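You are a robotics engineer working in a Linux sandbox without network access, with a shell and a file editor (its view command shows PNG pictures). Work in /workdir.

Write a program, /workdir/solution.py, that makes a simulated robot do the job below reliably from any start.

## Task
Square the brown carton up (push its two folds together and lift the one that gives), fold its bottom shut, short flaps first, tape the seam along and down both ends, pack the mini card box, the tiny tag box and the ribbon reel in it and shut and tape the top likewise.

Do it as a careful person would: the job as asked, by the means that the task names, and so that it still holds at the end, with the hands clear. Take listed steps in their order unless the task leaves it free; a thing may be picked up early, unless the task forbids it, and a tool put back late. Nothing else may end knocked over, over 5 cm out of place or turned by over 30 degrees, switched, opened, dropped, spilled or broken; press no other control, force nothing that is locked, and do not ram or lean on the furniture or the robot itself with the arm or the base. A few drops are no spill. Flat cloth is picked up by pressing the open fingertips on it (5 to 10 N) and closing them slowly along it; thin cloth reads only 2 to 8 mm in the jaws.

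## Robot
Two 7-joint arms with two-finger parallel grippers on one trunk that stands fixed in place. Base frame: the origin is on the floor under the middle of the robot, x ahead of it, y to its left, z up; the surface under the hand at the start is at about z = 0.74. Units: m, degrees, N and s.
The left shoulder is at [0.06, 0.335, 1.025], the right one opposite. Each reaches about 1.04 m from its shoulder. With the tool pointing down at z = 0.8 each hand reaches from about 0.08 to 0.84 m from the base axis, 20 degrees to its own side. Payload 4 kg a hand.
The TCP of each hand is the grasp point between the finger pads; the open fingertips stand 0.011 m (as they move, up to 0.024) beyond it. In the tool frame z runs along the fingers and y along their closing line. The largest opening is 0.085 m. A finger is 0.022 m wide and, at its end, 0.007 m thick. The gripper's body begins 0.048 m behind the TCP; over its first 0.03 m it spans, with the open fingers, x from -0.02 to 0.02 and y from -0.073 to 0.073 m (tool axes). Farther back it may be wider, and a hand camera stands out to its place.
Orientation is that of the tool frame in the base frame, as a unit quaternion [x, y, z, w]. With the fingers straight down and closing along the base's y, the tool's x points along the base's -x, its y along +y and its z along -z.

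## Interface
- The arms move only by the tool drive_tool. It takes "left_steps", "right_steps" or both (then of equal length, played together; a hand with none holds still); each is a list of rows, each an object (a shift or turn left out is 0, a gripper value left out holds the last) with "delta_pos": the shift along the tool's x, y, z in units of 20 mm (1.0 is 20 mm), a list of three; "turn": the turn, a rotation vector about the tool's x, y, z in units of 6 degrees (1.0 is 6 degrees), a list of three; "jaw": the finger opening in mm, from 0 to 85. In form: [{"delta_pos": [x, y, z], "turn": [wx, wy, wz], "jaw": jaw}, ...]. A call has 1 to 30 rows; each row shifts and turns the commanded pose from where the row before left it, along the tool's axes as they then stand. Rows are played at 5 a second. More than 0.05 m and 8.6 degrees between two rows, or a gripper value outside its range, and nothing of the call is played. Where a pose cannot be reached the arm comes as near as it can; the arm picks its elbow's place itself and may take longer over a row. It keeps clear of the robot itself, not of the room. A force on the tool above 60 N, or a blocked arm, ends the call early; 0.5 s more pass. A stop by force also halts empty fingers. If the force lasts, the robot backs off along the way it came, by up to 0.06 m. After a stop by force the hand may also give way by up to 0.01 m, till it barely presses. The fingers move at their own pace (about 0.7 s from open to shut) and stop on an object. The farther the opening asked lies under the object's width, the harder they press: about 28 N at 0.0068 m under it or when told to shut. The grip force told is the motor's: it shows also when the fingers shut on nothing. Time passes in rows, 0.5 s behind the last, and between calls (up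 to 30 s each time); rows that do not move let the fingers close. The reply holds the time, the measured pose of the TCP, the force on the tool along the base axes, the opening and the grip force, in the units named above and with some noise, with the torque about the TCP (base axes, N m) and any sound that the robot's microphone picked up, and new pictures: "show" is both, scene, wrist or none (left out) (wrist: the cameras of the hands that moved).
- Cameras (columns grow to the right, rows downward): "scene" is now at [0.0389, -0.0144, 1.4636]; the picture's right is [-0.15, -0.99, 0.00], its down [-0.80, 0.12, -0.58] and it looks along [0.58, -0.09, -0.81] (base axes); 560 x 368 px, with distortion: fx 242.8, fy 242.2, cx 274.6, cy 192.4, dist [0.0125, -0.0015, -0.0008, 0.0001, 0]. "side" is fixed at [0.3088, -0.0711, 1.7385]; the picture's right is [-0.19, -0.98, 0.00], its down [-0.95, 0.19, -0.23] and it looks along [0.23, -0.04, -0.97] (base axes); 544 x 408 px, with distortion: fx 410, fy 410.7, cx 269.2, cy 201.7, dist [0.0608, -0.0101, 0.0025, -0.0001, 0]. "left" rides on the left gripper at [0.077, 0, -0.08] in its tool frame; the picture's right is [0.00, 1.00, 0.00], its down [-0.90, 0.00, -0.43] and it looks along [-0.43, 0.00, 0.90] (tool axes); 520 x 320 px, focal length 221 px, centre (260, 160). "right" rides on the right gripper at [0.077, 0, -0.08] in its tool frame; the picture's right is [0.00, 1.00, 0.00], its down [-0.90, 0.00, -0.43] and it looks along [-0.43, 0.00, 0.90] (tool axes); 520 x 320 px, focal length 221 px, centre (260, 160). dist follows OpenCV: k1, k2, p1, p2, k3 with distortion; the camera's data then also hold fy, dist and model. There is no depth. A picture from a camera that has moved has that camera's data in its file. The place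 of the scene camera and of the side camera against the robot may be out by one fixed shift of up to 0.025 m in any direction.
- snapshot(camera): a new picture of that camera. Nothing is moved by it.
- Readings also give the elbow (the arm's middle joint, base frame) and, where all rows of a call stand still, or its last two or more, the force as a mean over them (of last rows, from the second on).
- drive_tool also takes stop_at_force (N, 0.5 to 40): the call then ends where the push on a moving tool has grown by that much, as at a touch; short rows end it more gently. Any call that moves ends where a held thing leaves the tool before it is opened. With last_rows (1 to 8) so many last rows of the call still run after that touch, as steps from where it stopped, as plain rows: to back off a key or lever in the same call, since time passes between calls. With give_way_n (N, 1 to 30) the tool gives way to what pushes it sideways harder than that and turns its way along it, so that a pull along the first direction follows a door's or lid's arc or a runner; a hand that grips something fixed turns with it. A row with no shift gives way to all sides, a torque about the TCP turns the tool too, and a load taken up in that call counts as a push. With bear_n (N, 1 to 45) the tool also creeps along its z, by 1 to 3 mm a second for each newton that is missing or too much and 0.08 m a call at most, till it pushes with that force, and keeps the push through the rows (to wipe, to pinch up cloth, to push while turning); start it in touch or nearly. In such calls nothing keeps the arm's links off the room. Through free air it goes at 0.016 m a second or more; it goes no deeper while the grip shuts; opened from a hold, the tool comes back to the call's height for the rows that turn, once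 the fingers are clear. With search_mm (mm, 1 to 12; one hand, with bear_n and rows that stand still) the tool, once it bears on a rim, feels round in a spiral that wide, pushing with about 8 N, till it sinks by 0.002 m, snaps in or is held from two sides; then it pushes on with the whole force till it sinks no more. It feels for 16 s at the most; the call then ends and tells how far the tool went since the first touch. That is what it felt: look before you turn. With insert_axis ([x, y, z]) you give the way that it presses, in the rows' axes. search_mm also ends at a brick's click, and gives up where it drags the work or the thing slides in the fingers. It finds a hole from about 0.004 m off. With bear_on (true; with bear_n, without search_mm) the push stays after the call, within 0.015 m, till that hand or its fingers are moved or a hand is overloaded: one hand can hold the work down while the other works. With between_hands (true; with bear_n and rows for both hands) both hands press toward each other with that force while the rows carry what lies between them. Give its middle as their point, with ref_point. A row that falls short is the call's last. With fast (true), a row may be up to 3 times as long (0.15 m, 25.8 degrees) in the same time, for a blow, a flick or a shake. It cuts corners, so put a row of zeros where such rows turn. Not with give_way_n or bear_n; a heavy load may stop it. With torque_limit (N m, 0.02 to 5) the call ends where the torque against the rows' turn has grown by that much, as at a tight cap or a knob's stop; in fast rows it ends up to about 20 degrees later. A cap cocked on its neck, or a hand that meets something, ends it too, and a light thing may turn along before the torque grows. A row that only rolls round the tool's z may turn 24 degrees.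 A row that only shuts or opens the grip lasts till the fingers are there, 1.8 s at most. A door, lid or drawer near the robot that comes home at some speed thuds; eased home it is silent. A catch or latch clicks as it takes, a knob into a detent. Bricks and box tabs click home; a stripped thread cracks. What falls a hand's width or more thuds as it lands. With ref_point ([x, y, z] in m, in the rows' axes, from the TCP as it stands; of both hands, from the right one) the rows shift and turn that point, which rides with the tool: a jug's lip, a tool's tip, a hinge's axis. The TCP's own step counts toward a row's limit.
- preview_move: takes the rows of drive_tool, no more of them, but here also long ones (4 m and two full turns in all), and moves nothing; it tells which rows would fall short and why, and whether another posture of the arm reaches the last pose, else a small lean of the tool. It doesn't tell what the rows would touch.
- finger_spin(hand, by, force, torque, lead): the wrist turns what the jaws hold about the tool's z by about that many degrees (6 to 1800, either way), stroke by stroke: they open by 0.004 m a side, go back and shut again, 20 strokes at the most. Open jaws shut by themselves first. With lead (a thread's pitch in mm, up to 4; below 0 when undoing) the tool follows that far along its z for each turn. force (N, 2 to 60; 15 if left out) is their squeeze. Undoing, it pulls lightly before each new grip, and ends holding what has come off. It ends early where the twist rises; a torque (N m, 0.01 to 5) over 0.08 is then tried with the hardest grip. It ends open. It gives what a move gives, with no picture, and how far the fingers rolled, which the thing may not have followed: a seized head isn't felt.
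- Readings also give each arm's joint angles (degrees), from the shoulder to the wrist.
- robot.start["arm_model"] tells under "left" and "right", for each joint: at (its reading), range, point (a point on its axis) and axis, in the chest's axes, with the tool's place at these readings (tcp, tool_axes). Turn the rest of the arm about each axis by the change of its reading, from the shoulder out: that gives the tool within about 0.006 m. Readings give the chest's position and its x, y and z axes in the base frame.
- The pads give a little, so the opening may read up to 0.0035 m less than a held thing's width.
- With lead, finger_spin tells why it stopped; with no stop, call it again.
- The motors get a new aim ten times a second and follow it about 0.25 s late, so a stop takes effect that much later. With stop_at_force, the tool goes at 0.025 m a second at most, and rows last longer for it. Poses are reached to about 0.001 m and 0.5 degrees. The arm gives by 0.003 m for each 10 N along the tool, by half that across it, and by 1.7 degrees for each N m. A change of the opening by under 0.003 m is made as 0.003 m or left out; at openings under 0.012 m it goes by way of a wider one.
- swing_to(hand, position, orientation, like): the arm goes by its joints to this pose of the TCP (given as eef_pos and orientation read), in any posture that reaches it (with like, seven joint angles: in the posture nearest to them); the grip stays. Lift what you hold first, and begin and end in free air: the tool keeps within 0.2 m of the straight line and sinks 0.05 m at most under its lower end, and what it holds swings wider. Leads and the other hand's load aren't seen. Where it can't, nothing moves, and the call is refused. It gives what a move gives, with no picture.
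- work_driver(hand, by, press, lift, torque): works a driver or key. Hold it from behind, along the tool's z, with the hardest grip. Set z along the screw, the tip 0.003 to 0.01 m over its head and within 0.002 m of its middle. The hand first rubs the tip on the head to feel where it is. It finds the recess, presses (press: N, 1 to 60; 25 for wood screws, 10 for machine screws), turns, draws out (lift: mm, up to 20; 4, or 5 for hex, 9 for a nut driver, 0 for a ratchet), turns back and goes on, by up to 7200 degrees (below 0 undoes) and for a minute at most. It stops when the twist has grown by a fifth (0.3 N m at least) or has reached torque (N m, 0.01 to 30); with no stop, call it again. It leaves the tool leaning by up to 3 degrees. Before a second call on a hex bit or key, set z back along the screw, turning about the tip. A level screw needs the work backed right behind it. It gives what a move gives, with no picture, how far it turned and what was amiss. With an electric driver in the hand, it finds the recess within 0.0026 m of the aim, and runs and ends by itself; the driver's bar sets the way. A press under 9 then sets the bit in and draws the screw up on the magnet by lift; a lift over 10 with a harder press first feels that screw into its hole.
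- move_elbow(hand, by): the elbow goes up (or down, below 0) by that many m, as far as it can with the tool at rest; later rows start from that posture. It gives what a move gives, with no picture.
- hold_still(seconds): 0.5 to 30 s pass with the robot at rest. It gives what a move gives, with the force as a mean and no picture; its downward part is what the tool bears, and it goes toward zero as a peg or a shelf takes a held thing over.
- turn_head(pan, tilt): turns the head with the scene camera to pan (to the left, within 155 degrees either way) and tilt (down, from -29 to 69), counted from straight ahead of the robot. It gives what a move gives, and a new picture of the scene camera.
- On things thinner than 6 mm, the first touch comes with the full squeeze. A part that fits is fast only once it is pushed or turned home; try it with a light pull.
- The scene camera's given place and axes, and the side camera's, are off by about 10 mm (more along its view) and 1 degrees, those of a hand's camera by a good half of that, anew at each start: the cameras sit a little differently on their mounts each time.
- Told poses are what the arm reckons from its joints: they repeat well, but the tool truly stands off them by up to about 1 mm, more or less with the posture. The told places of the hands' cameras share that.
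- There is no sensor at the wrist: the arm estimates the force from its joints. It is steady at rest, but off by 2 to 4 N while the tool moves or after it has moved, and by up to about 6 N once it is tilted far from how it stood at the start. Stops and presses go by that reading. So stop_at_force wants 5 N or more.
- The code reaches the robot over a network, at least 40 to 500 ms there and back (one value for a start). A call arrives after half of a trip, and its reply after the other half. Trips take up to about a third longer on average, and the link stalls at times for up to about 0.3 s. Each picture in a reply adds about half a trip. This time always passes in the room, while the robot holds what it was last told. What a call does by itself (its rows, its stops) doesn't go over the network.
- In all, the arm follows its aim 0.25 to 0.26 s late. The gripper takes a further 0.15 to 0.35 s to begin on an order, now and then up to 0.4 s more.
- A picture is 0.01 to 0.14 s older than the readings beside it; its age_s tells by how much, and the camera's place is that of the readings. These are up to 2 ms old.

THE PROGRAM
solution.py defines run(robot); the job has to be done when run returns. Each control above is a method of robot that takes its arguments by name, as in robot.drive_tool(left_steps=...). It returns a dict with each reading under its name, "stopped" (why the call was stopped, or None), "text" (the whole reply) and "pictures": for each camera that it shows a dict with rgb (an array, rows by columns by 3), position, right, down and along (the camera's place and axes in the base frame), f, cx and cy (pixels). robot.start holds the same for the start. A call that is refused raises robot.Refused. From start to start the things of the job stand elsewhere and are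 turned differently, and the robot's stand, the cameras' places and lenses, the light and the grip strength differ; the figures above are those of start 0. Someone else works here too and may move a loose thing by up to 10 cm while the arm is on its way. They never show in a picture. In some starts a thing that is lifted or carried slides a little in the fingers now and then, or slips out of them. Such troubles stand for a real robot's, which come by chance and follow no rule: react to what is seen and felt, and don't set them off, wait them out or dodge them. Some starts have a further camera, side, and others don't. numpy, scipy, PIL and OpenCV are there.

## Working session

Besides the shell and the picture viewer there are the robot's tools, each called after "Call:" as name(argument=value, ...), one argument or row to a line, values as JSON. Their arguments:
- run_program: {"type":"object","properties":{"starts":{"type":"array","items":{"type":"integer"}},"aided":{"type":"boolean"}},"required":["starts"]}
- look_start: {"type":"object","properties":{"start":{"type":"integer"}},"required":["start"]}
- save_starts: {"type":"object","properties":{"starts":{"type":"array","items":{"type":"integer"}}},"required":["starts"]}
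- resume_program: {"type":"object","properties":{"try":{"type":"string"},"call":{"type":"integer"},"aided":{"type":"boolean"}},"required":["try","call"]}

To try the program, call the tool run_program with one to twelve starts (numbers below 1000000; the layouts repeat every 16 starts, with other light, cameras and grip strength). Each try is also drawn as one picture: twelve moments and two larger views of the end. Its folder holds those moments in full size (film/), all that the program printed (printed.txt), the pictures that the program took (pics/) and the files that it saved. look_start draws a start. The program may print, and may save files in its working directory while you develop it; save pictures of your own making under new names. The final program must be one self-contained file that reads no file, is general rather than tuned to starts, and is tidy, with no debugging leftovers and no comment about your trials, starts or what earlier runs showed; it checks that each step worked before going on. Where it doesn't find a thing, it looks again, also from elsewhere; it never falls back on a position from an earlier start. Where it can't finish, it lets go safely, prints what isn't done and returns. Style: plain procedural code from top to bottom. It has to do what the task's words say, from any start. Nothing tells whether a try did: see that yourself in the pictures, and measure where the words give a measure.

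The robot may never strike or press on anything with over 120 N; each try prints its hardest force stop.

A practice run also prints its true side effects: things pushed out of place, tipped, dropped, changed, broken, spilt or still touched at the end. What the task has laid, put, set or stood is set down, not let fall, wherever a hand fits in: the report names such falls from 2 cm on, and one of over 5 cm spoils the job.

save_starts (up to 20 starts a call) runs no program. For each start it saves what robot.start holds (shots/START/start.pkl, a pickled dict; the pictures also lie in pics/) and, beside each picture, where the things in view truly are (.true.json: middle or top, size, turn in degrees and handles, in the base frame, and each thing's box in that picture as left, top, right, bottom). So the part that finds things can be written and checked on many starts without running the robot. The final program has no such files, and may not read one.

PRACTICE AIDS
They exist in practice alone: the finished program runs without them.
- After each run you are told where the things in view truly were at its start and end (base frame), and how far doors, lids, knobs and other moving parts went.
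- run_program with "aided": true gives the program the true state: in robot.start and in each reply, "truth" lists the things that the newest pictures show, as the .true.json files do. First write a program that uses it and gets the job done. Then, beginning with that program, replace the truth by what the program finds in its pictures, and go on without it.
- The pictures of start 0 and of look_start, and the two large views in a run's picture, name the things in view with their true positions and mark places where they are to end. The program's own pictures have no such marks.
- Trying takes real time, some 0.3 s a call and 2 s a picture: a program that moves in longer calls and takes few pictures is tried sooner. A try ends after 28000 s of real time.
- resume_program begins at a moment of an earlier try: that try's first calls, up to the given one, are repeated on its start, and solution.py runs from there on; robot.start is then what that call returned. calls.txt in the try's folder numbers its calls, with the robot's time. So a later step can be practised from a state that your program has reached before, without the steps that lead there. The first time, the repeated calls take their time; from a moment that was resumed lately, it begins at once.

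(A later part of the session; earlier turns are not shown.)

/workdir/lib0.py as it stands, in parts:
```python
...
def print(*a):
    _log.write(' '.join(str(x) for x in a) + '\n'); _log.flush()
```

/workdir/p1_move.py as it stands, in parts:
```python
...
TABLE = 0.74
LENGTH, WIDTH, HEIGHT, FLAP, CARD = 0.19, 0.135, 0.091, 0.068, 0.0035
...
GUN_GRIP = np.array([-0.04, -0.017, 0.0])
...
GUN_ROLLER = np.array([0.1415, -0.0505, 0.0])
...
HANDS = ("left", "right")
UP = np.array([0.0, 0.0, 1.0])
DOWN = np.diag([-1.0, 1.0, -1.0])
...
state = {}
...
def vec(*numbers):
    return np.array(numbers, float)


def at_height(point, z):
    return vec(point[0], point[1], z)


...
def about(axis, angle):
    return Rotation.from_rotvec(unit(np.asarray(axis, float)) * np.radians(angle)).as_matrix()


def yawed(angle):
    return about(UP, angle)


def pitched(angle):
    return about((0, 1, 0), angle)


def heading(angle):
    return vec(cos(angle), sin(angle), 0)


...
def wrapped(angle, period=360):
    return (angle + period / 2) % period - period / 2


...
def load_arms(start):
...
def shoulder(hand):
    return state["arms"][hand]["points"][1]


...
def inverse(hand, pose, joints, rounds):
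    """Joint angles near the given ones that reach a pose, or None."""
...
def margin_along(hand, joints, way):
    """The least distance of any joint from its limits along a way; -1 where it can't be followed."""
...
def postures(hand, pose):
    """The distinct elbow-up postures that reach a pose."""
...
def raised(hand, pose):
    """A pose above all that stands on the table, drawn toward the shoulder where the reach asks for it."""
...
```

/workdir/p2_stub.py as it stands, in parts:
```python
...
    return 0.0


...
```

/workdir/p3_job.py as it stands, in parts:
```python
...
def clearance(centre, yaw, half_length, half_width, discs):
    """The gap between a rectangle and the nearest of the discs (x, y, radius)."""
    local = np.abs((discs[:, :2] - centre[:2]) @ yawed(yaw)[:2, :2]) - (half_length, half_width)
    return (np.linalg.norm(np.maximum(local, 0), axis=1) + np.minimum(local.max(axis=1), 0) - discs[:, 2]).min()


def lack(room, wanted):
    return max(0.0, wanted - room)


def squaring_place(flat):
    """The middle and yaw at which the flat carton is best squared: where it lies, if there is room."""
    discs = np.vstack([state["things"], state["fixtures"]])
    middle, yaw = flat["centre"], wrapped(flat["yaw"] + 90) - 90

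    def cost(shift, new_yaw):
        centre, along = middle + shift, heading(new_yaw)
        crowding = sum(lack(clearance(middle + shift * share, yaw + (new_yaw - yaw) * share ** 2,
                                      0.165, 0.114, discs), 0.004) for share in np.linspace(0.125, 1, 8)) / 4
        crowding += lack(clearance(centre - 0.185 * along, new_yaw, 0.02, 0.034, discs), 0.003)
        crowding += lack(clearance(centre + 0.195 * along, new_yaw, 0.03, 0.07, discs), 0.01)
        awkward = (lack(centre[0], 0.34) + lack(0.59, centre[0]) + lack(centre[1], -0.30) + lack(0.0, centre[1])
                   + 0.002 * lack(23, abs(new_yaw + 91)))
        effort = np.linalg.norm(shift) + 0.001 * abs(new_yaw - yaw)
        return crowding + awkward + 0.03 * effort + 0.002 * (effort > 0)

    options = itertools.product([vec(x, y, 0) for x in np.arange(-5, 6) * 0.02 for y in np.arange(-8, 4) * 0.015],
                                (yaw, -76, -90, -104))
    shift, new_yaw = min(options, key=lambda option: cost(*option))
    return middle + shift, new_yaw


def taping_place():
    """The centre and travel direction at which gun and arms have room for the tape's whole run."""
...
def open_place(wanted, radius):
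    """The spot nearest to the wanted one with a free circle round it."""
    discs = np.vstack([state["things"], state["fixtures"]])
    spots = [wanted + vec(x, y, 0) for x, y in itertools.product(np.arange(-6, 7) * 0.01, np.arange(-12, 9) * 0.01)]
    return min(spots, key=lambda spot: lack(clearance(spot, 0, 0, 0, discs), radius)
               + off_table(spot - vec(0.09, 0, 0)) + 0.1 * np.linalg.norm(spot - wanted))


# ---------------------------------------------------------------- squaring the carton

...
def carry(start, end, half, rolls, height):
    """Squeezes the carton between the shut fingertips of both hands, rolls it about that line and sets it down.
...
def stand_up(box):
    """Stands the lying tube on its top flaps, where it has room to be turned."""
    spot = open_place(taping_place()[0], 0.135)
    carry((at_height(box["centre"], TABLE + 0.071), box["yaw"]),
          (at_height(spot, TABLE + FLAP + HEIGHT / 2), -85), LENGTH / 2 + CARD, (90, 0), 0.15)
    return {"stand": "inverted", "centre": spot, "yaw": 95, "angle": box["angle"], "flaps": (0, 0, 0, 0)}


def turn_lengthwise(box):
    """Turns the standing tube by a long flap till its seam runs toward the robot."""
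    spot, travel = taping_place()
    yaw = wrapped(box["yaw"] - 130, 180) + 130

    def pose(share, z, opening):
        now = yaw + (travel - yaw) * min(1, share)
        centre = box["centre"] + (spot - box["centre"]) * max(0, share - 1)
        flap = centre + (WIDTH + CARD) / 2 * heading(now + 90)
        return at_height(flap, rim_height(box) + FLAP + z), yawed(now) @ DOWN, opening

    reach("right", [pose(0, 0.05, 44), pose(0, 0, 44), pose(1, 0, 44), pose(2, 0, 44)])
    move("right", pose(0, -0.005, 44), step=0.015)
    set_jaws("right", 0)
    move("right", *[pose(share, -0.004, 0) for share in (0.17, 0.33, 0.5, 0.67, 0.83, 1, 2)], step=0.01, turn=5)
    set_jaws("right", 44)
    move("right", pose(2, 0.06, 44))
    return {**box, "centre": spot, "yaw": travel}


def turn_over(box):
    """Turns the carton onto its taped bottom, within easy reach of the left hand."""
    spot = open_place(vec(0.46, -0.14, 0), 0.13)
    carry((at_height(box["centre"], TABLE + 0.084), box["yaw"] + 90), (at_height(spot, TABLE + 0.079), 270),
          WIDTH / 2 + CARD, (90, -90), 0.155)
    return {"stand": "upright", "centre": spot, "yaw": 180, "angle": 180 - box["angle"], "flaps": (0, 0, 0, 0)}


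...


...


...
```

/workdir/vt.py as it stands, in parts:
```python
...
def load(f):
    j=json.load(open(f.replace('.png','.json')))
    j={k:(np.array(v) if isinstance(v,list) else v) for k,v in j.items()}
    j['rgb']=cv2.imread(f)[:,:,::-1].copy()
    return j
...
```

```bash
    carry((at_height(box["centre"], grip), box["yaw"] + 90), (at_height(spot, grip), travel + 90),
          WIDTH / 2 + CARD, (90, 90), grip - TABLE + 0.015)
    return {**box, "centre": spot, "yaw": travel}


# ---------------------------------------------------------------- folding the flaps

def box_frame(box):
    """The middle of the upper rim, the way along the seam toward the robot, and the way to the robot's right."""
    return at_height(box["centre"], rim_height(box)), heading(box["yaw"]), heading(box["yaw"] + 90)


def on_flap(hinge, outward, angle, distance, axes, off=0.0):
    """The shut fingertips on the outer face of a flap that is folded in by an angle."""
    normal = outward * cos(angle) + UP * sin(angle)
    point = hinge + distance * (UP * cos(angle) - outward * sin(angle))
    return touching(point + normal * (CARD + off), normal, axes)


def fold_short_flaps(box, deepest, seconds):
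    """Bends both short flaps past flat and holds them there till they keep the fold."""
    rim, along, _ = box_frame(box)

    def pose(hand, angle, off=0.0, lift=0.0):
        outward, lean = (along, 24 - max(0, angle - 110) / 8) if hand == "left" else (-along, 0)
        hinge = rim + outward * LENGTH / 2 + (lift - 0.0045) * UP
        return on_flap(hinge, outward, angle, 0.05, hand_axes(-along, along, lean), off)

    first = min(box["flaps"][:2])
    for hand in ("right", "left"):
        reach(hand, [pose(hand, first, 0.02, 0.06), pose(hand, first), pose(hand, deepest)])
    move_both(pose, [(first, 0.02)], step=0.02)
    move_both(pose, [(angle,) for angle in np.linspace(first, deepest, 11)], step=0.008)
    wait(seconds)
    move_both(pose, [(angle,) for angle in np.linspace(deepest, 80, 5)] + [(60, 0, 0.07)], step=0.012)
    return {**box, "flaps": (88, 88, *box["flaps"][2:])}


def fold_long_flaps(box):
    """Folds both long flaps flat and holds them, so that they spring back only part of the way."""
    rim, _, across = box_frame(box)

    def pose(hand, angle, off=0.0, lift=0.0):
        outward = across if hand == "right" else -across
        hinge = rim + outward * WIDTH / 2 + lift * UP
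        return on_flap(hinge, outward, angle, 0.045, hand_axes(outward, outward, 25), off)

    first = min(box["flaps"][2:])
    for hand in HANDS:
        reach(hand, [pose(hand, first, 0.03, 0.06), pose(hand, first), pose(hand, 90)])
    move_both(pose, [(first, 0.02)], step=0.02)
    move_both(pose, [(angle,) for angle in np.linspace(first, 90, 8)] + [(90, -0.004)], step=0.007)
    wait(30)
    move_both(pose, [(75,), (60,), (45,), (30, 0.03, 0.03), (0, 0.08, 0.08)], step=0.015)
    return {**box, "flaps": (*box["flaps"][:2], 52, 52)}


def spread_long_flaps(box):
    """Bends both long flaps outward, to make room for the hand."""
    rim, _, across = box_frame(box)

    def pose(hand, angle, inside=0.0, lift=0.0):
        outward = across if hand == "right" else -across
        normal = outward * cos(angle) + UP * sin(angle)
        point = rim + outward * WIDTH / 2 + 0.05 * (UP * cos(angle) - outward * sin(angle)) + lift * UP
        return touching(point - normal * inside, -normal, hand_axes(outward, outward, 15))

    for hand in HANDS:
        reach(hand, [pose(hand, 0, -0.02, 0.08), pose(hand, 0, 0.02), pose(hand, -50)])
    move_both(pose, [(0, 0.022, 0.04), (0, 0.022)], step=0.02)
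    move_both(pose, [(0,), (-17,), (-34,), (-50,)], step=0.008)
    wait(2)
    move_both(pose, [(-20,), (0, 0.005, 0.01), (0, 0, 0.07), (0, -0.10, 0.12)], step=0.015)
    return {**box, "flaps": (0, 0, -25, -25)}


# ---------------------------------------------------------------- taping

def gun_axes(travel, tilt):
    """The gun upright on the line of travel: nose down at tilt 0, and ahead of the handle above 0."""
    along = heading(travel)
    nose, roll_side = along * sin(tilt) - UP * cos(tilt), -along * cos(tilt) - UP * sin(tilt)
    return np.column_stack([nose, roll_side, np.cross(nose, roll_side)])


def gun_grasp(gun):
    axes = yawed(gun["yaw"])
    return at_height(gun["centre"], TABLE + 0.032) + axes @ GUN_GRIP, axes @ yawed(180) @ DOWN


def gun_rest(lift=0.0):
    """Where the gun hangs between table and carton; lift raises the fingers above level."""
    return vec(0.42, -0.42, 1.12), gun_axes(175, 0) @ pitched(lift) @ yawed(180) @ DOWN


def holds_gun():
    return 17 < gap("right") < 30


def take_gun():
    """Takes the gun by its handle and lets its own weight set it square in the fingers."""
    gun = find_gun()
    grasp = gun_grasp(gun)
    state.setdefault("gun home", grasp)
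    reach("right", [(*shifted(grasp, 0.07 * UP), 50), grasp, shifted(grasp, 0.25 * UP), gun_rest(-70), gun_rest(60)])
    if move("right", grasp, step=0.008, feel=10):
        raise Trouble("the fingers met something over the gun's handle")
    set_jaws("right", 0)
    wait(0.5)
    if not holds_gun():
        set_jaws("right", 50)
        raise Trouble("the fingers missed the gun's handle")
    move("right", shifted(grasp, 0.12 * UP), step=0.01)
    move("right", shifted(grasp, 0.25 * UP), gun_rest(-70), gun_rest(), step=0.03, turn=6)
    for lift in (50, 58, 66):
        move("right", gun_rest(lift), turn=6)
        move("right", gun_rest(), turn=6)
        if not holds_gun():
            raise Trouble("the gun slipped out of the fingers")
        if gun_in_hand()["droop"] < 10:
            break


def put_gun_back():
    grasp = state["gun home"]
    move("right", gun_rest(), gun_rest(-70), shifted(grasp, 0.25 * UP), step=0.03, turn=6)
    move("right", shifted(grasp, 0.14 * UP), step=0.03)
    move("right", grasp, step=0.008)
    set_jaws("right", 50)
    move("right", shifted(grasp, 0.12 * UP))


def lay_tape(box):
    """Rolls the tape up the far end, along the seam and down the near end, and cuts it there."""
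    def gun_pose(x, z, tilt):
        rim, along, _ = box_frame(box)
        axes = gun_axes(box["yaw"], tilt)
        return rim + x * along + (z + 0.0025) * UP + axes @ held["tcp"], axes @ held["tool"]

    def hold(z):
        rim, along, _ = box_frame(box)
        return touching(rim + 0.078 * along + (CARD + z) * UP, UP, hand_axes(-along, along, 22), 48)

    def pin(z, out=0.0):
        rim, along, across = box_frame(box)
        point = rim + 0.055 * along - (0.058 + out) * across + (CARD + z) * UP
        return touching(point, UP, hand_axes(along, -across, 50))

    wall = LENGTH / 2 + CARD
    off_wall = wall + ROLLER_RADIUS
    reach("left", [hold(0.09), hold(0), shifted(hold(0.08), vec(0, 0.15, 0)), pin(0.05, 0.05), pin(0)])
    move("left", hold(0.05), hold(-0.006), step=0.008)
    box = {**box, "flaps": (90, 90, 90, 90)}
    box = find_box(box, stay=True)
    held = gun_in_hand()

    move("right", gun_pose(-0.13, 0.07, 0), gun_pose(-0.125, -0.05, 8), step=0.025)
    move("right", gun_pose(0.008 - off_wall, -0.05, 8), step=0.004)
    wait(0.5)
    move("right", gun_pose(0.008 - off_wall, -0.004, 8), step=0.006)
    move("right", *[gun_pose(-wall - radius * cos(angle), radius * sin(angle) - 0.002, 8)
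                    for angle, radius in ((29, 0.005), (57, 0.007), (90, 0.009))], step=0.004)
    move("right", gun_pose(-0.07, 0.007, 0), gun_pose(0, 0.007, 0), step=0.008, turn=4)

    move("left", hold(0.03), shifted(hold(0.08), vec(0, 0.15, 0)))
    move("left", between(shifted(hold(0.08), vec(0, 0.15, 0)), pin(0.05, 0.05), 0.5), pin(0.05, 0.05), pin(0.015))
    move("left", pin(-0.006), step=0.006)
    held = gun_in_hand()

    move("right", gun_pose(0.09, 0.008, 0), step=0.008)
    move("right", gun_pose(0.10, 0.013, 0), gun_pose(0.112, 0.016, -58), step=0.008, turn=5)
    held = gun_in_hand()
    move("right", gun_pose(0.12, 0.005, -58), gun_pose(0.118, -0.010, -58), gun_pose(off_wall - 0.006, -0.012, -58),
         step=0.004)
    move("right", gun_pose(off_wall - 0.006, -0.064, -58), step=0.006)
    for tilt in (-48, -40, -33):
        blade = gun_axes(box["yaw"], tilt) @ (GUN_ROLLER - GUN_BLADE) @ heading(box["yaw"])
        move("right", gun_pose(wall - 0.005 + max(ROLLER_RADIUS, blade), -0.064, tilt), step=0.006, turn=3)
    wait(0.5)
    move("right", gun_pose(0.145, -0.06, -36), step=0.006)
    move("right", gun_pose(0.15, 0.05, -25), gun_rest(), step=0.025, turn=6)
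    move("left", pin(0.03), pin(0.10, 0.10))
    return box


# ---------------------------------------------------------------- packing

def pack(name, box, end):
    """Picks a thing up and sets it down in the carton: at its near end (1), its far end (-1) or the middle (0)."""
    _, width, height = ITEMS[name]
    item = find_item(name)
    lean, opening = 14, 1000 * width + 24
    depth = height - 0.002

    def grasp_at(azimuth):
        axes = hand_axes(heading(azimuth), -heading(azimuth), lean)
        return at_height(item["centre"], TABLE + depth) - 0.004 * heading(azimuth), axes, opening

    def inside(z, x=1.0):
        rim, along, across = box_frame(box)
        tilt = 25 * abs(end)
        axes = about(across, -end * 25) @ hand_axes(across, -across, lean)
        floor = TABLE + 2 * CARD + depth * cos(tilt) + width / 2 * sin(tilt)
        return at_height(rim + end * x * (0.0705 - width / 2) * along + 0.005 * across, floor + z), axes

    turns = range(0, 360, 45) if name == "ribbon reel" else (0, 180)
    grasp = max((grasp_at(item["yaw"] + turn) for turn in turns), key=lambda pose: grasp_merit(pose, name))
    reach("left", [shifted(grasp, 0.06 * UP), grasp, raised("left", grasp), inside(0.2, 0.7), inside(0)])
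    if move("left", grasp, step=0.008, feel=10):
        raise Trouble(f"the fingers met something over the {name}")
    set_jaws("left", 1000 * width - 5)
    wait(0.5)
    move("left", shifted(aimed("left"), 0.05 * UP), step=0.015)
    check_held(name)
    lifted = shifted(grasp[:2], 0.2 * UP)
    routes = [[lifted, inside(0.2, 0.7)]] + [[lifted, (between(lifted, inside(0.2, 0.7), 0.5)[0], axes), inside(0.2, 0.7)]
                                            for axes in halfway_round(lifted[1], inside(0)[1])]
    joints = reading("left", "joint angles")
    move("left", *max(routes, key=lambda route: min(12, margin_along("left", joints, [aimed("left")] + route))),
         step=0.03, turn=7)
    check_held(name)
    box = find_box(box, stay=True)
    move("left", inside(0.15, 0.7))
    move("left", inside(0.06, 0.7), inside(0.03), inside(0.002), step=0.008, feel=8)
    low = aimed("left")
    if low[0][2] > inside(0.036)[0][2]:
        move("left", inside(0.2, 0.7), step=0.02)
        raise Trouble(f"the {name} met something on its way into the carton")
    set_jaws("left", 1000 * width + (14 if end else 8))
    wait(0.5)
    move("left", shifted(low, -0.035 * low[1][:, 2]), step=0.008)
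    move("left", inside(0.08, 0.6), inside(0.2, 0.6), step=0.02)
    return box


def check_held(name):
    if abs(gap("left") - 1000 * ITEMS[name][1] + 1.5) > 3:
        raise Trouble(f"the {name} isn't in the fingers")


def grasp_merit(pose, name):
    """How much room fingers and joints have in a grasp."""
    others = np.array([disc for other, discs in state["discs"].items() if other != name for disc in discs])
    yaw = np.degrees(np.arctan2(pose[1][1, 1], pose[1][0, 1]))
    room = clearance(pose[0], yaw, pose[2] / 2000 + 0.008, 0.012, others)
    wrist = np.linalg.norm(pose[0] - 0.31 * pose[1][:, 2] - shoulder("left"))
    azimuth = wrapped(np.degrees(np.arctan2(pose[1][1, 0], pose[1][0, 0])) + 30)
    return -10 * lack(room, 0.006) - 5 * lack(0.68, wrist) - 0.002 * lack(140, abs(azimuth)) - 0.1 * wrist


# ---------------------------------------------------------------- the job

def shut_and_tape(box, deepest, seconds):
    if out_of_place(box):
        box = find_box(put_in_place(box))
    box = find_box(fold_short_flaps(box, deepest, seconds))
    box = find_box(fold_long_flaps(box))
    take_gun()
    box = lay_tape(find_box(box))
    put_gun_back()
    look_at_tape(box)
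    return find_box(box)


def run(robot):
    state.update(robot=robot, readings=dict(robot.start))
    load_arms(robot.start)
    state["aim"] = {hand: measured(hand) for hand in HANDS}
    flat = survey()
    middle, yaw = squaring_place(flat)
    if np.linalg.norm(middle - flat["centre"]) > 0.005 or abs(wrapped(yaw - flat["yaw"])) > 3:
        slide_flat(flat, middle, yaw)
        flat = find_box({**flat, "centre": middle, "yaw": yaw})
    box = find_box(square_up(flat))
    box = find_box(stand_up(box))
    box = find_box(turn_lengthwise(box))
    box = shut_and_tape(box, 150, 15)
    box = find_box(turn_over(box))
    box = find_box(spread_long_flaps(box))
    for name, end in zip(ITEMS, (-1, 1, 0)):
        box = find_box(pack(name, box, end))
    shut_and_tape(box, 133, 150)
    for hand in HANDS:
        park(hand)
E
cat > p2_stub.py <<'E'


def rim_height(box):
    return TABLE + HEIGHT + (FLAP + 0.0005 if box["stand"] == "inverted" else 0.0025)


def off_table(point):
    return 0.0


def gun_discs(gun):
    spots = ((-0.14, -0.017, 0.016), (-0.10, -0.017, 0.02), (-0.06, -0.017, 0.02), (0.037, 0.0075, 0.058), (0.10, -0.03, 0.025), (0.14, -0.05, 0.016))
    return [(*(gun["centre"] + yawed(gun["yaw"]) @ vec(x, y, 0))[:2], radius) for x, y, radius in spots]


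def item_discs(name, item):
    length, width, _ = ITEMS[name]
    radius = width / 2 * (1 if name == "ribbon reel" else 1.2)
    return [(*(item["centre"] + side * (length - width) / 2 * heading(item["yaw"]))[:2], radius) for side in (-1, 1)]


def box_viewpoint(box):
    height = {"lying": 0.07 * sin(box["angle"]), "inverted": 0.125, "upright": 0.08}[box["stand"]]
    return (*viewpoint("left", at_height(box["centre"], TABLE + height), -75, 38, 0.27, heading(105)), 85)
E
cat > mock.py <<'E'
import sys, pickle, json, numpy as np
from multiprocessing import Pool
exec(open('p1_move.py').read()); exec(open('p2_stub.py').read()); exec(open('p3_job.py').read())
def layout(s):
    th={}
    for c in ['scene','side','left','right']:
        try: j=json.load(open(f'shots/{s}/pics/000_{c}.true.json'))
        except Exception as e: continue
        for t in j['things']: th[t['name']]=t
    return th
def where():
    f=sys._getframe(); names=[]
    while f:
        if f.f_code.co_filename=='<string>' and f.f_code.co_name not in('go','move','move_both','swing','run'): names.append(f.f_code.co_name)
        f=f.f_back
    return '.'.join(n for n in names[::-1] if n!='shut_and_tape')
class Robot:
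    class Refused(Exception): pass
    def __init__(s,start):
        s.start=start; s.q={h:vec(*start[h+'_joint angles']) for h in HANDS}; s.gap={h:85 for h in HANDS}; s.t=0; s.low={}; s.swings=[]
        s.p={h:(vec(*start[h+'_eef_pos']),Rotation.from_quat(start[h+'_orientation']).as_matrix()) for h in HANDS}
    def reply(s):
        r={'stopped':None,'text':'','time':s.t}
        for h in HANDS: r.update({h+'_eef_pos':s.p[h][0],h+'_orientation':Rotation.from_matrix(s.p[h][1]).as_quat(),h+'_joint angles':s.q[h],h+'_finger_gap':s.gap[h]/1000,h+'_force':[0,0,0]})
        return r
    def drive_tool(s,**kw):
        for h in HANDS:
            for r in kw.get(h+'_steps',[]):
                p,R=s.p[h]; s.p[h]=(p+R@vec(*r['delta_pos'])*.02,R@Rotation.from_rotvec(np.radians(vec(*r['turn'])*6)).as_matrix())
                if 'jaw' in r: s.gap[h]=r['jaw'] if r['jaw'] else 22
                q=inverse(h,s.p[h],s.q[h],10); a=state['arms'][h]; k=where()+':'+h[0]
                if q is None:
                    s.low[k]=(-1,0); f=postures(h,s.p[h]); q=f[0] if f else s.q[h]
                else:
                    m=np.minimum(q-a['low'],a['high']-q); s.low[k]=min(s.low.get(k,(99,0)),(int(m.min()),int(m.argmin())+1))
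                s.q[h]=q
        s.t+=.2*max(len(kw.get(h+'_steps',[])) for h in HANDS)+.8
        return s.reply()
    def swing_to(s,hand,position,orientation,like):
        s.q[hand]=vec(*like); s.p[hand]=(vec(*position),Rotation.from_quat(orientation).as_matrix()); s.t+=6; s.swings.append(where().replace('.reach','')+':'+hand[0]); return s.reply()
    def hold_still(s,seconds): s.t+=seconds; return s.reply()
def thing(n): t=T[n]; return {'centre':at_height(t['centre'],0),'yaw':t['yaw']}
def survey():
    for h in HANDS: park(h)
    c=thing('brown carton'); flat={'stand':'lying','centre':c['centre']+.0675*heading(c['yaw']),'yaw':c['yaw'],'angle':2}
    state['discs']={n:item_discs(n,thing(n)) for n in ITEMS}; state['discs']['gun']=gun_discs(thing('red tape gun'))
    state['things']=np.array([d for v in state['discs'].values() for d in v])
    l=thing('carton leaflet') if 'carton leaflet' in T else {'centre':vec(.88,-.15,0),'yaw':-90}
    state['fixtures']=np.array([(*(l['centre']+yawed(l['yaw'])@vec(x,-.0965,0))[:2],.005) for x in np.linspace(-.21,.21,22)])
    INFO.append('sq %s->%s'%(np.r_[flat['centre'][:2],flat['yaw']].round(2),np.r_[squaring_place(flat)[0][:2],squaring_place(flat)[1]].round(2))); INFO.append('B %s %s'%(taping_place()[0][:2].round(2),taping_place()[1]))
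    for h,az in (('left',(180,-90,0,90)),('right',(0,-90,180))):
        for a in az: reach(h,[viewpoint(h,at_height(flat['centre'],TABLE),a,22,.29)])
        park(h)
    return flat
def find_box(box,stay=False):
    if not stay:
        if state['robot'].gap['right']!=22 or aimed('right')[0][2]<1.11: park('right')
        reach('left',[box_viewpoint(box)])
    return box
def find_gun():
    g=thing('red tape gun'); reach('right',[viewpoint('right',at_height(g['centre'],TABLE+.03),g['yaw'],10,.2)]); return g
def find_item(n):
    i=thing(n); reach('left',[viewpoint('left',at_height(i['centre'],TABLE+.03),-30,20,.15)]); return i
def gun_in_hand(): return {'droop':3,'tcp':GUN_GRIP-GUN_ROLLER,'tool':pitched(-3)@yawed(180)@DOWN}
def look_at_tape(box): pass
def check_held(n): pass
def one(s):
    global T,INFO; T=layout(s); INFO=[]; state.clear()
    r=Robot(pickle.load(open(f'shots/{s}/start.pkl','rb')))
    try: run(r)
    except Trouble as e:
        import traceback; INFO.append('TROUBLE %s in %s'%(e,[f.name for f in traceback.extract_tb(e.__traceback__)][2:]))
    return '%d t=%.0f %s\n     low: %s%s'%(s,r.t,' '.join(INFO),' '.join('%s=%d(q%d)'%(k,*v) for k,v in r.low.items() if v[0]<8),'\n     swings: '+' '.join(r.swings) if len(sys.argv)>1 else ' | %d swings'%len(r.swings))
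if __name__=='__main__':
    for l in Pool(4).imap(one,[int(a) for a in sys.argv[1:]] or range(16)): print(l,flush=True)
E
export OMP_NUM_THREADS=1 OPENBLAS_NUM_THREADS=1; time python3 mock.py 0 10
```

```text
2
/dev/vda        252G  1.6G   80G   2% /
4.12.0 1.16.1 2.3.5 3.13.15 (main, Aug  5 2026, 12:25:43) [GCC 15.3.0]
0 t=1072 sq [  0.49  -0.14 -83.  ]->[  0.49  -0.14 -83.  ] B [ 0.49 -0.22] 180
     low: lay_tape:r=3(q4)
     swings: stand_up.carry:l stand_up.carry:r park:r fold_short_flaps:l turn_over.carry:r park:r spread_long_flaps:l put_in_place.carry:r park:r reach:l lay_tape:l
10 t=1090 sq [   0.33   -0.21 -105.  ]->[   0.35   -0.21 -105.  ] B [ 0.52 -0.22] 180
     low: reach:r=7(q4) square_up.reach:r=6(q4) square_up:r=2(q4) lay_tape:r=6(q4)
     swings: stand_up.carry:l stand_up.carry:r park:r fold_short_flaps:l turn_over.carry:r park:r spread_long_flaps:l put_in_place.carry:r park:r reach:l lay_tape:l
real	0m13.142s
user	0m24.792s
sys	0m0.094s
```

```bash
cd /workdir && cat > k6.py <<'E'
import pickle
exec(open('p1_move.py').read()); exec(open('p2_stub.py').read()); exec(open('p3_job.py').read())
load_arms(pickle.load(open('shots/0/start.pkl','rb')))
def m(x,y,T,top,tau):
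    def G(a,z,f):
        ax=gun_axes(T,f); return vec(x,y,top)+a*heading(T)+z*UP+ax@(GUN_GRIP-GUN_ROLLER), ax@pitched(-tau)@yawed(180)@DOWN
    way=[gun_rest(),G(-.13,.07,0),G(-.125,-.05,8),G(-.09,.01,0),G(.09,.01,0),G(.112,.016,-58),G(.12,0,-58),G(.105,-.064,-58),G(.145,-.06,-36)]
    return margin_along('right',inverse('right',way[0],vec(-63,63,-45,60,-39,110,-69),30),way)
for T in (175,185,195,205):
    print('T',T,' y= -.12 -.16 -.20 -.24 -.28 -.32  (min margin tau0/tau8, handle dist mm)')
    for x in (.43,.46,.49,.52):
        print(' x',x,' '.join('%3.0f/%3.0f %3.0f|'%(*[min(m(x,y,T,t,tau) for t in (.902,.836)) for tau in (0,8)],1000*np.linalg.norm((vec(x,y,0)+.352*heading(T)-shoulder('right'))[:2])) for y in np.arange(-.12,-.33,-.04)))
E
time python3 k6.py
```

```text
T 175  y= -.12 -.16 -.20 -.24 -.28 -.32  (min margin tau0/tau8, handle dist mm)
 x 0.43  -1/ -1 247|  -1/ -1 207|  -1/ -1 167|  -1/ -1 127|   2/ -1  88|   9/  7  50|
 x 0.46  -1/ -1 251|  -1/ -1 212|  -1/ -1 173|  -1/ -1 136|   5/  1 100|  11/  8  69|
 x 0.49  -1/ -1 259|  -1/ -1 221|  -1/ -1 185|   1/ -1 150|   7/  3 118|  14/ 10  94|
 x 0.52  -1/ -1 270|  -1/ -1 234|  -1/ -1 200|   5/ -1 168|  10/  6 141|  16/ 12 121|
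T 185  y= -.12 -.16 -.20 -.24 -.28 -.32  (min margin tau0/tau8, handle dist mm)
 x 0.43  -1/ -1 185|  -1/ -1 146|   1/ -1 106|   7/  5  68|  14/ 11  32|  15/ 14  27|
 x 0.46  -1/ -1 191|  -1/ -1 153|   5/  1 116|  10/  7  82|  16/ 13  57|  13/ 12  54|
 x 0.49  -1/ -1 202|   3/ -1 166|   8/  4 132|  14/ 10 104|  15/ 14  85|  10/  9  83|
 x 0.52   4/ -1 215|   8/  3 182|  12/  8 153|  16/ 13 129|  12/ 10 114|   4/  2 113|
T 195  y= -.12 -.16 -.20 -.24 -.28 -.32  (min margin tau0/tau8, handle dist mm)
 x 0.43   3/ -1 128|   8/  4  90|  13/ 10  54|  16/ 15  33|  12/ 11  49|   8/  7  83|
 x 0.46   7/  3 139|  12/  8 104|  17/ 13  76|  13/ 13  62|   9/  8  72|   5/  3  98|
 x 0.49  12/  7 154|  16/ 12 125|  14/ 13 102|  10/  8  92|   5/  3  99|  -1/ -1 120|
 x 0.52  16/ 12 174|  12/ 10 148|   7/  5 130|  -1/ -1 122|  -1/ -1 128|  -1/ -1 144|
T 205  y= -.12 -.16 -.20 -.24 -.28 -.32  (min margin tau0/tau8, handle dist mm)
 x 0.43  15/ 12  85|  15/ 14  59|  12/ 11  55|   8/  8  76|   5/  4 108|   0/ -1 144|
 x 0.46  14/ 13 106|  11/ 10  87|   8/  7  84|   4/  3  99|   0/ -1 125|  -1/ -1 158|
 x 0.49   7/  5 131|   4/  2 116|  -1/ -1 114|  -1/ -1 125|  -1/ -1 147|  -1/ -1 175|
 x 0.52  -1/ -1 158|  -1/ -1 146|  -1/ -1 144|  -1/ -1 153|  -1/ -1 171|  -1/ -1 196|
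real	0m15.815s
user	0m15.917s
sys	0m0.092s
```

```bash
cd /workdir
python3 - <<'E'
import re
s=open('p3_job.py').read()
a=s.index('def squaring_place'); b=s.index('# ---------------------------------------------------------------- squaring the carton')
s=s[:a]+'''def loose_things(but=None):
    return np.array([disc for name, discs in state["discs"].items() if name != but for disc in discs])


def squaring_place(flat):
    """The middle and yaw at which the flat carton is best squared: where it lies, if there is room."""
    discs, middle, yaw = loose_things(), flat["centre"], wrapped(flat["yaw"] + 90) - 90

    def cost(shift, new_yaw):
        centre, along, across = middle + shift, heading(new_yaw), heading(new_yaw + 90)
        crowding = sum(lack(clearance(middle + shift * share, yaw + (new_yaw - yaw) * share ** 2,
                                      0.165, 0.114, discs), 0.002) for share in np.linspace(0.125, 1, 8)) / 4
        crowding += lack(clearance(centre - 0.182 * along, new_yaw, 0.018, 0.033, discs), 0.003)
        crowding += lack(clearance(centre + 0.19 * along, new_yaw, 0.025, 0.07, discs), 0.005)
        crowding += sum(lack(table_room(centre + x * along + y * across), room)
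                        for x, y, room in ((-0.17, 0, 0.02), (0, -0.08, 0), (-0.16, 0.114, 0), (0.16, 0.114, 0.01)))
        for hand, x in (("left", -0.17), ("right", 0.16)):
            span = np.linalg.norm((centre + x * along - shoulder(hand))[:2])
            crowding += lack(span, 0.30) + lack(0.60, span)
        effort = np.linalg.norm(shift) + 0.001 * abs(new_yaw - yaw)
        return crowding + 0.002 * lack(23, abs(new_yaw + 91)) + 0.03 * effort + 0.002 * (effort > 0)

    options = itertools.product([vec(x, y, 0) for x in np.arange(-5, 6) * 0.02 for y in np.arange(-8, 6) * 0.015],
                                (yaw, -76, -90, -104))
    shift, new_yaw = min(options, key=lambda option: cost(*option))
    return middle + shift, new_yaw


def working_place():
    """Where the carton stands for the rest of the job, and the yaw of its seam.

    The right arm can draw the gun over it only along a line that passes just inside its shoulder.
    """
    discs, places = loose_things(), []
    for span, bearing, skew in itertools.product(np.arange(0.425, 0.48, 0.01), range(16, 38, 2), (2, 4, 6, 8, 10)):
        centre, yaw = at_height(shoulder("right"), 0) + span * heading(bearing), 180 + bearing - skew
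        roll, wrist = centre - 0.18 * heading(yaw), centre - 0.15 * heading(yaw) + 0.31 * heading(yaw + 90)
        cost = lack(clearance(centre, 0, 0, 0, discs), 0.125) + lack(table_room(centre), 0.13)
        cost += lack(table_room(roll), -0.005) + lack(table_room(wrist), -0.05)
        cost += 0.1 * abs(span - 0.465) + 0.0001 * abs(bearing - 20) + 0.001 * abs(skew - 4 - 75 * (span - 0.43))
        places.append((cost, centre, yaw))
    return min(places, key=lambda place: place[0])[1:]


'''+s[b:]
s=s.replace('''    spot = open_place(taping_place()[0], 0.135)
''','''    spot, _ = state["place"] = working_place()
''').replace('spot, travel = taping_place()','spot, travel = state["place"]')
s=s.replace('''    """Turns the carton onto its taped bottom, within easy reach of the left hand."""
    spot = open_place(vec(0.46, -0.14, 0), 0.13)
    carry((at_height(box["centre"], TABLE + 0.084), box["yaw"] + 90), (at_height(spot, TABLE + 0.079), 270),
          WIDTH / 2 + CARD, (90, -90), 0.155)
    return {"stand": "upright", "centre": spot, "yaw": 180,''','''    """Turns the carton onto its taped bottom."""
    spot, travel = state["place"]
    carry((at_height(box["centre"], TABLE + 0.084), box["yaw"] + 90), (at_height(spot, TABLE + 0.079), travel + 90),
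          WIDTH / 2 + CARD, (90, -90), 0.155)
    return {"stand": "upright", "centre": spot, "yaw": travel,''')
s=s.replace('''    others = np.array([disc for other, discs in state["discs"].items() if other != name for disc in discs])
''','').replace('0.012, others)','0.012, loose_things(but=name))')
s=s.replace('''(at_height(spot, TABLE + FLAP + HEIGHT / 2), -85), LENGTH''','''(at_height(spot, TABLE + FLAP + HEIGHT / 2), -80), LENGTH''').replace('"centre": spot, "yaw": 95,','"centre": spot, "yaw": 100,')
s=s.replace('yaw = wrapped(box["yaw"] - 130, 180) + 130','yaw = box["yaw"]')
open('p3_job.py','w').write(s)
s=open('p2_stub.py').read()
s=s.replace('''def off_table(point):
    return 0.0
''','''def table_room(point):
    l = state['leaflet']; x, y, _ = (point - l['centre']) @ yawed(l['yaw'])
    d = np.array([abs(x) - .21, -.0965 - y])
    return np.linalg.norm(np.maximum(d, 0)) + min(d.max(), 0)
''')
open('p2_stub.py','w').write(s)
s=open('mock.py').read()
s=re.sub(r"    state\['things'\].*\n","",s); s=re.sub(r"    state\['fixtures'\].*\n","    state['leaflet']=l\n",s); s=s.replace('taping_place','working_place').replace('Pool(4)','Pool(2)')
open('mock.py','w').write(s)
E
export OMP_NUM_THREADS=1 OPENBLAS_NUM_THREADS=1; time python3 mock.py
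```

```text
0 t=1032 sq [  0.49  -0.14 -83.  ]->[  0.49  -0.14 -83.  ] B [ 0.49 -0.18] 194 TROUBLE the left arm can't reach its work in ['park', 'reach']
     low:  | 10 swings
1 t=1027 sq [ 5.8e-01 -8.0e-02 -8.7e+01]->[ 5.8e-01 -8.0e-02 -8.7e+01] B [ 0.5  -0.18] 194 TROUBLE the left arm can't reach its work in ['park', 'reach']
     low:  | 10 swings
2 t=1029 sq [   0.41   -0.13 -102.  ]->[   0.41   -0.13 -102.  ] B [ 0.5  -0.18] 194 TROUBLE the left arm can't reach its work in ['park', 'reach']
     low:  | 10 swings
3 t=1059 sq [   0.51   -0.21 -103.  ]->[  0.51  -0.19 -90.  ] B [ 0.49 -0.18] 194 TROUBLE the left arm can't reach its work in ['park', 'reach']
     low: park.reach:r=5(q7) reach:r=5(q7) | 11 swings
4 t=1053 sq [  0.5   -0.22 -90.  ]->[  0.5  -0.2 -90. ] B [ 0.49 -0.17] 194 TROUBLE the left arm can't reach its work in ['park', 'reach']
     low:  | 10 swings
5 t=42 sq [  0.55  -0.27 -96.  ]->[  0.55  -0.22 -76.  ] B [ 0.49 -0.18] 194 TROUBLE the right arm can't reach its work in ['survey', 'reach']
     low:  | 0 swings
6 t=230 sq [   0.5    -0.29 -106.  ]->[  0.5   -0.27 -76.  ] B [ 0.5  -0.17] 194 TROUBLE the right arm can't reach its work in ['stand_up', 'carry', 'reach']
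     low: park.reach:r=5(q7) | 1 swings
7 t=939 sq [  0.42  -0.18 -85.  ]->[  0.42  -0.18 -85.  ] B [ 0.44 -0.11] 204 TROUBLE the left arm can't reach its work in ['shut_and_tape', 'lay_tape', 'reach']
     low: reach:l=6(q4) lay_tape:l=0(q5) turn_over.carry.reach:l=2(q4) turn_over.carry:l=-1(q0) pack.reach:l=4(q4) | 9 swings
8 t=604 sq [ 4.2e-01 -6.0e-02 -9.7e+01]->[ 4.2e-01 -6.0e-02 -9.7e+01] B [ 0.48 -0.13] 200 TROUBLE the left arm can't reach its work in ['pack', 'find_item', 'reach']
     low: lay_tape:l=4(q5) | 7 swings
9 t=234 sq [  0.6   -0.18 -74.  ]->[  0.58  -0.18 -74.  ] B [ 0.5  -0.18] 194 TROUBLE the right arm can't reach its work in ['stand_up', 'carry', 'reach']
     low:  | 0 swings
10 t=967 sq [   0.33   -0.21 -105.  ]->[  0.33  -0.22 -76.  ] B [ 0.43 -0.14] 202 TROUBLE the left arm can't reach its work in ['shut_and_tape', 'lay_tape', 'reach']
     low: reach:l=7(q4) reach:r=7(q4) stand_up.carry.reach:l=7(q4) stand_up.carry.reach:r=7(q6) stand_up.carry:l=6(q7) lay_tape:l=1(q5) turn_over.carry.reach:l=3(q4) turn_over.carry:l=0(q4) | 8 swings
11 t=228 sq [   0.49   -0.23 -100.  ]->[  0.49  -0.23 -76.  ] B [ 0.49 -0.18] 194 TROUBLE the right arm can't reach its work in ['stand_up', 'carry', 'reach']
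     low:  | 0 swings
12 t=1058 sq [  0.53  -0.11 -20.  ]->[  0.53  -0.17 -76.  ] B [ 0.49 -0.18] 194 TROUBLE the left arm can't reach its work in ['park', 'reach']
     low: stand_up.carry.reach:r=4(q6) stand_up.carry:r=3(q6) pack.reach:l=6(q4) | 10 swings
13 t=1034 sq [  0.5  -0.2 -98. ]->[  0.5  -0.2 -98. ] B [ 0.49 -0.18] 194 TROUBLE the left arm can't reach its work in ['park', 'reach']
     low: park.reach:r=6(q7) reach:r=5(q7) | 11 swings
14 t=239 sq [  0.49  -0.19 -21.  ]->[  0.49  -0.2  -76.  ] B [ 0.5  -0.18] 194 TROUBLE the right arm can't reach its work in ['stand_up', 'carry', 'reach']
     low: park.reach:r=4(q7) reach:r=7(q7) | 2 swings
15 t=1044 sq [   0.48   -0.22 -112.  ]->[   0.46   -0.21 -112.  ] B [ 0.49 -0.18] 194 TROUBLE the left arm can't reach its work in ['park', 'reach']
     low:  | 10 swings
real	1m15.486s
user	2m22.466s
sys	0m0.222s
```

```bash
cd /workdir && cat > k7.py <<'E'
import pickle
from multiprocessing import Pool
exec(open('p1_move.py').read()); exec(open('p2_stub.py').read()); exec(open('p3_job.py').read())
load_arms(pickle.load(open('shots/0/start.pkl','rb')))
def pose(hand, half, point, yaw, roll, tilt, out=0):
    inward = heading(yaw) * (1 if hand == "left" else -1)
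    level = about(heading(yaw), roll) @ np.column_stack([UP, np.cross(inward, UP), inward])
    tilting = about(np.cross(UP, inward), tilt)
    return point - inward * (half + out) - tilting @ (0.024 * inward), tilting @ level, 0
def best(h,way):
    a=raised(h,way[0]); return max([margin_along(h,q,[a]+way) for q in postures(h,a)],default=-9)
TL=40
def su(a):
    x,y,yaw=a; F=vec(.47,-.17,.93); s=vec(x,y,.811)
    st=[(s+.13*UP,yaw,90,TL,.05),(s,yaw,90,TL),(at_height(s,.93),yaw,90,TL),(F,-88,90,TL),(F,-88,90,0),(F,-88,0,0),(F,-88,0,TL),(vec(.49,-.18,.85),-85,0,TL)]
    return '%3.0f/%3.0f'%tuple(best(h,[pose(h,.0985,*t) for t in st]) for h in HANDS)
def fl(a):
    x,y,T,r=a; F=vec(.47,-.17,.93); s=vec(x,y,.824); yaw=T+90
    st=[(s+.13*UP,yaw,r,TL,.05),(s,yaw,r,TL),(at_height(s,.93),yaw,r,TL),(F,272,r,TL),(F,272,r,0),(F,272,0,0),(F,272,-r,0),(F,272,-r,TL),(at_height(s,.93),yaw,-r,TL),(s,yaw,-r,TL),(s+.13*UP,yaw,-r,TL,.05)]
    return '%3.0f/%3.0f'%tuple(best(h,[pose(h,.071,*t) for t in st]) for h in HANDS)
P=Pool(2)
for yaw in (-76,-90,-104):
    print('yaw',yaw,'y=-.12 -.2 -.28 -.36')
    for x in (.34,.42,.5,.58): print('  ',x,P.map(su,[(x,y,yaw) for y in (-.12,-.2,-.28,-.36)]))
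for r in (90,-90): print(r,P.map(fl,[(*p,r) for p in ((.49,-.18,194),(.44,-.11,204),(.48,-.13,200),(.43,-.14,202),(.5,-.21,190))]))
E
time python3 k7.py
```

```text
yaw -76 y=-.12 -.2 -.28 -.36
   0.34 [' -9/ 25', ' -9/ 19', ' 14/ 14', ' 21/ -1']
   0.42 ['  9/ 25', ' 15/ 19', ' 24/ 11', ' 27/ -9']
   0.5 [' 23/ 22', ' 28/ 14', ' 30/  5', ' 30/ -9']
   0.58 [' 30/ 16', ' 30/ 10', ' 30/  1', ' 30/ -1']
yaw -90 y=-.12 -.2 -.28 -.36
   0.34 [' 10/ 14', ' 16/ 22', ' 24/ 17', ' 17/ 13']
   0.42 [' 24/ 27', ' 29/ 26', ' 30/ 20', ' 30/ 12']
   0.5 [' 30/ 27', ' 30/ 27', ' 30/ 18', ' 30/  8']
   0.58 [' 30/ 27', ' 30/ 23', ' 30/ 14', ' 30/  7']
yaw -104 y=-.12 -.2 -.28 -.36
   0.34 [' 26/ -9', ' 30/  9', ' 30/ 20', ' 30/ 17']
   0.42 [' 30/ 12', ' 30/ 20', ' 30/ 25', ' 30/ 21']
   0.5 [' 30/ 26', ' 30/ 27', ' 30/ 27', ' 30/ 22']
   0.58 [' 30/ 27', ' 30/ 27', ' 30/ 27', ' 29/ 20']
90 [' 24/ 20', ' -9/ 21', ' 18/ 19', ' -9/ 21', ' 20/ 20']
-90 [' -1/ 18', ' -9/ 20', ' 18/ 18', ' -9/ 19', ' -1/ 18']
real	0m17.721s
user	0m31.467s
sys	0m0.116s
```

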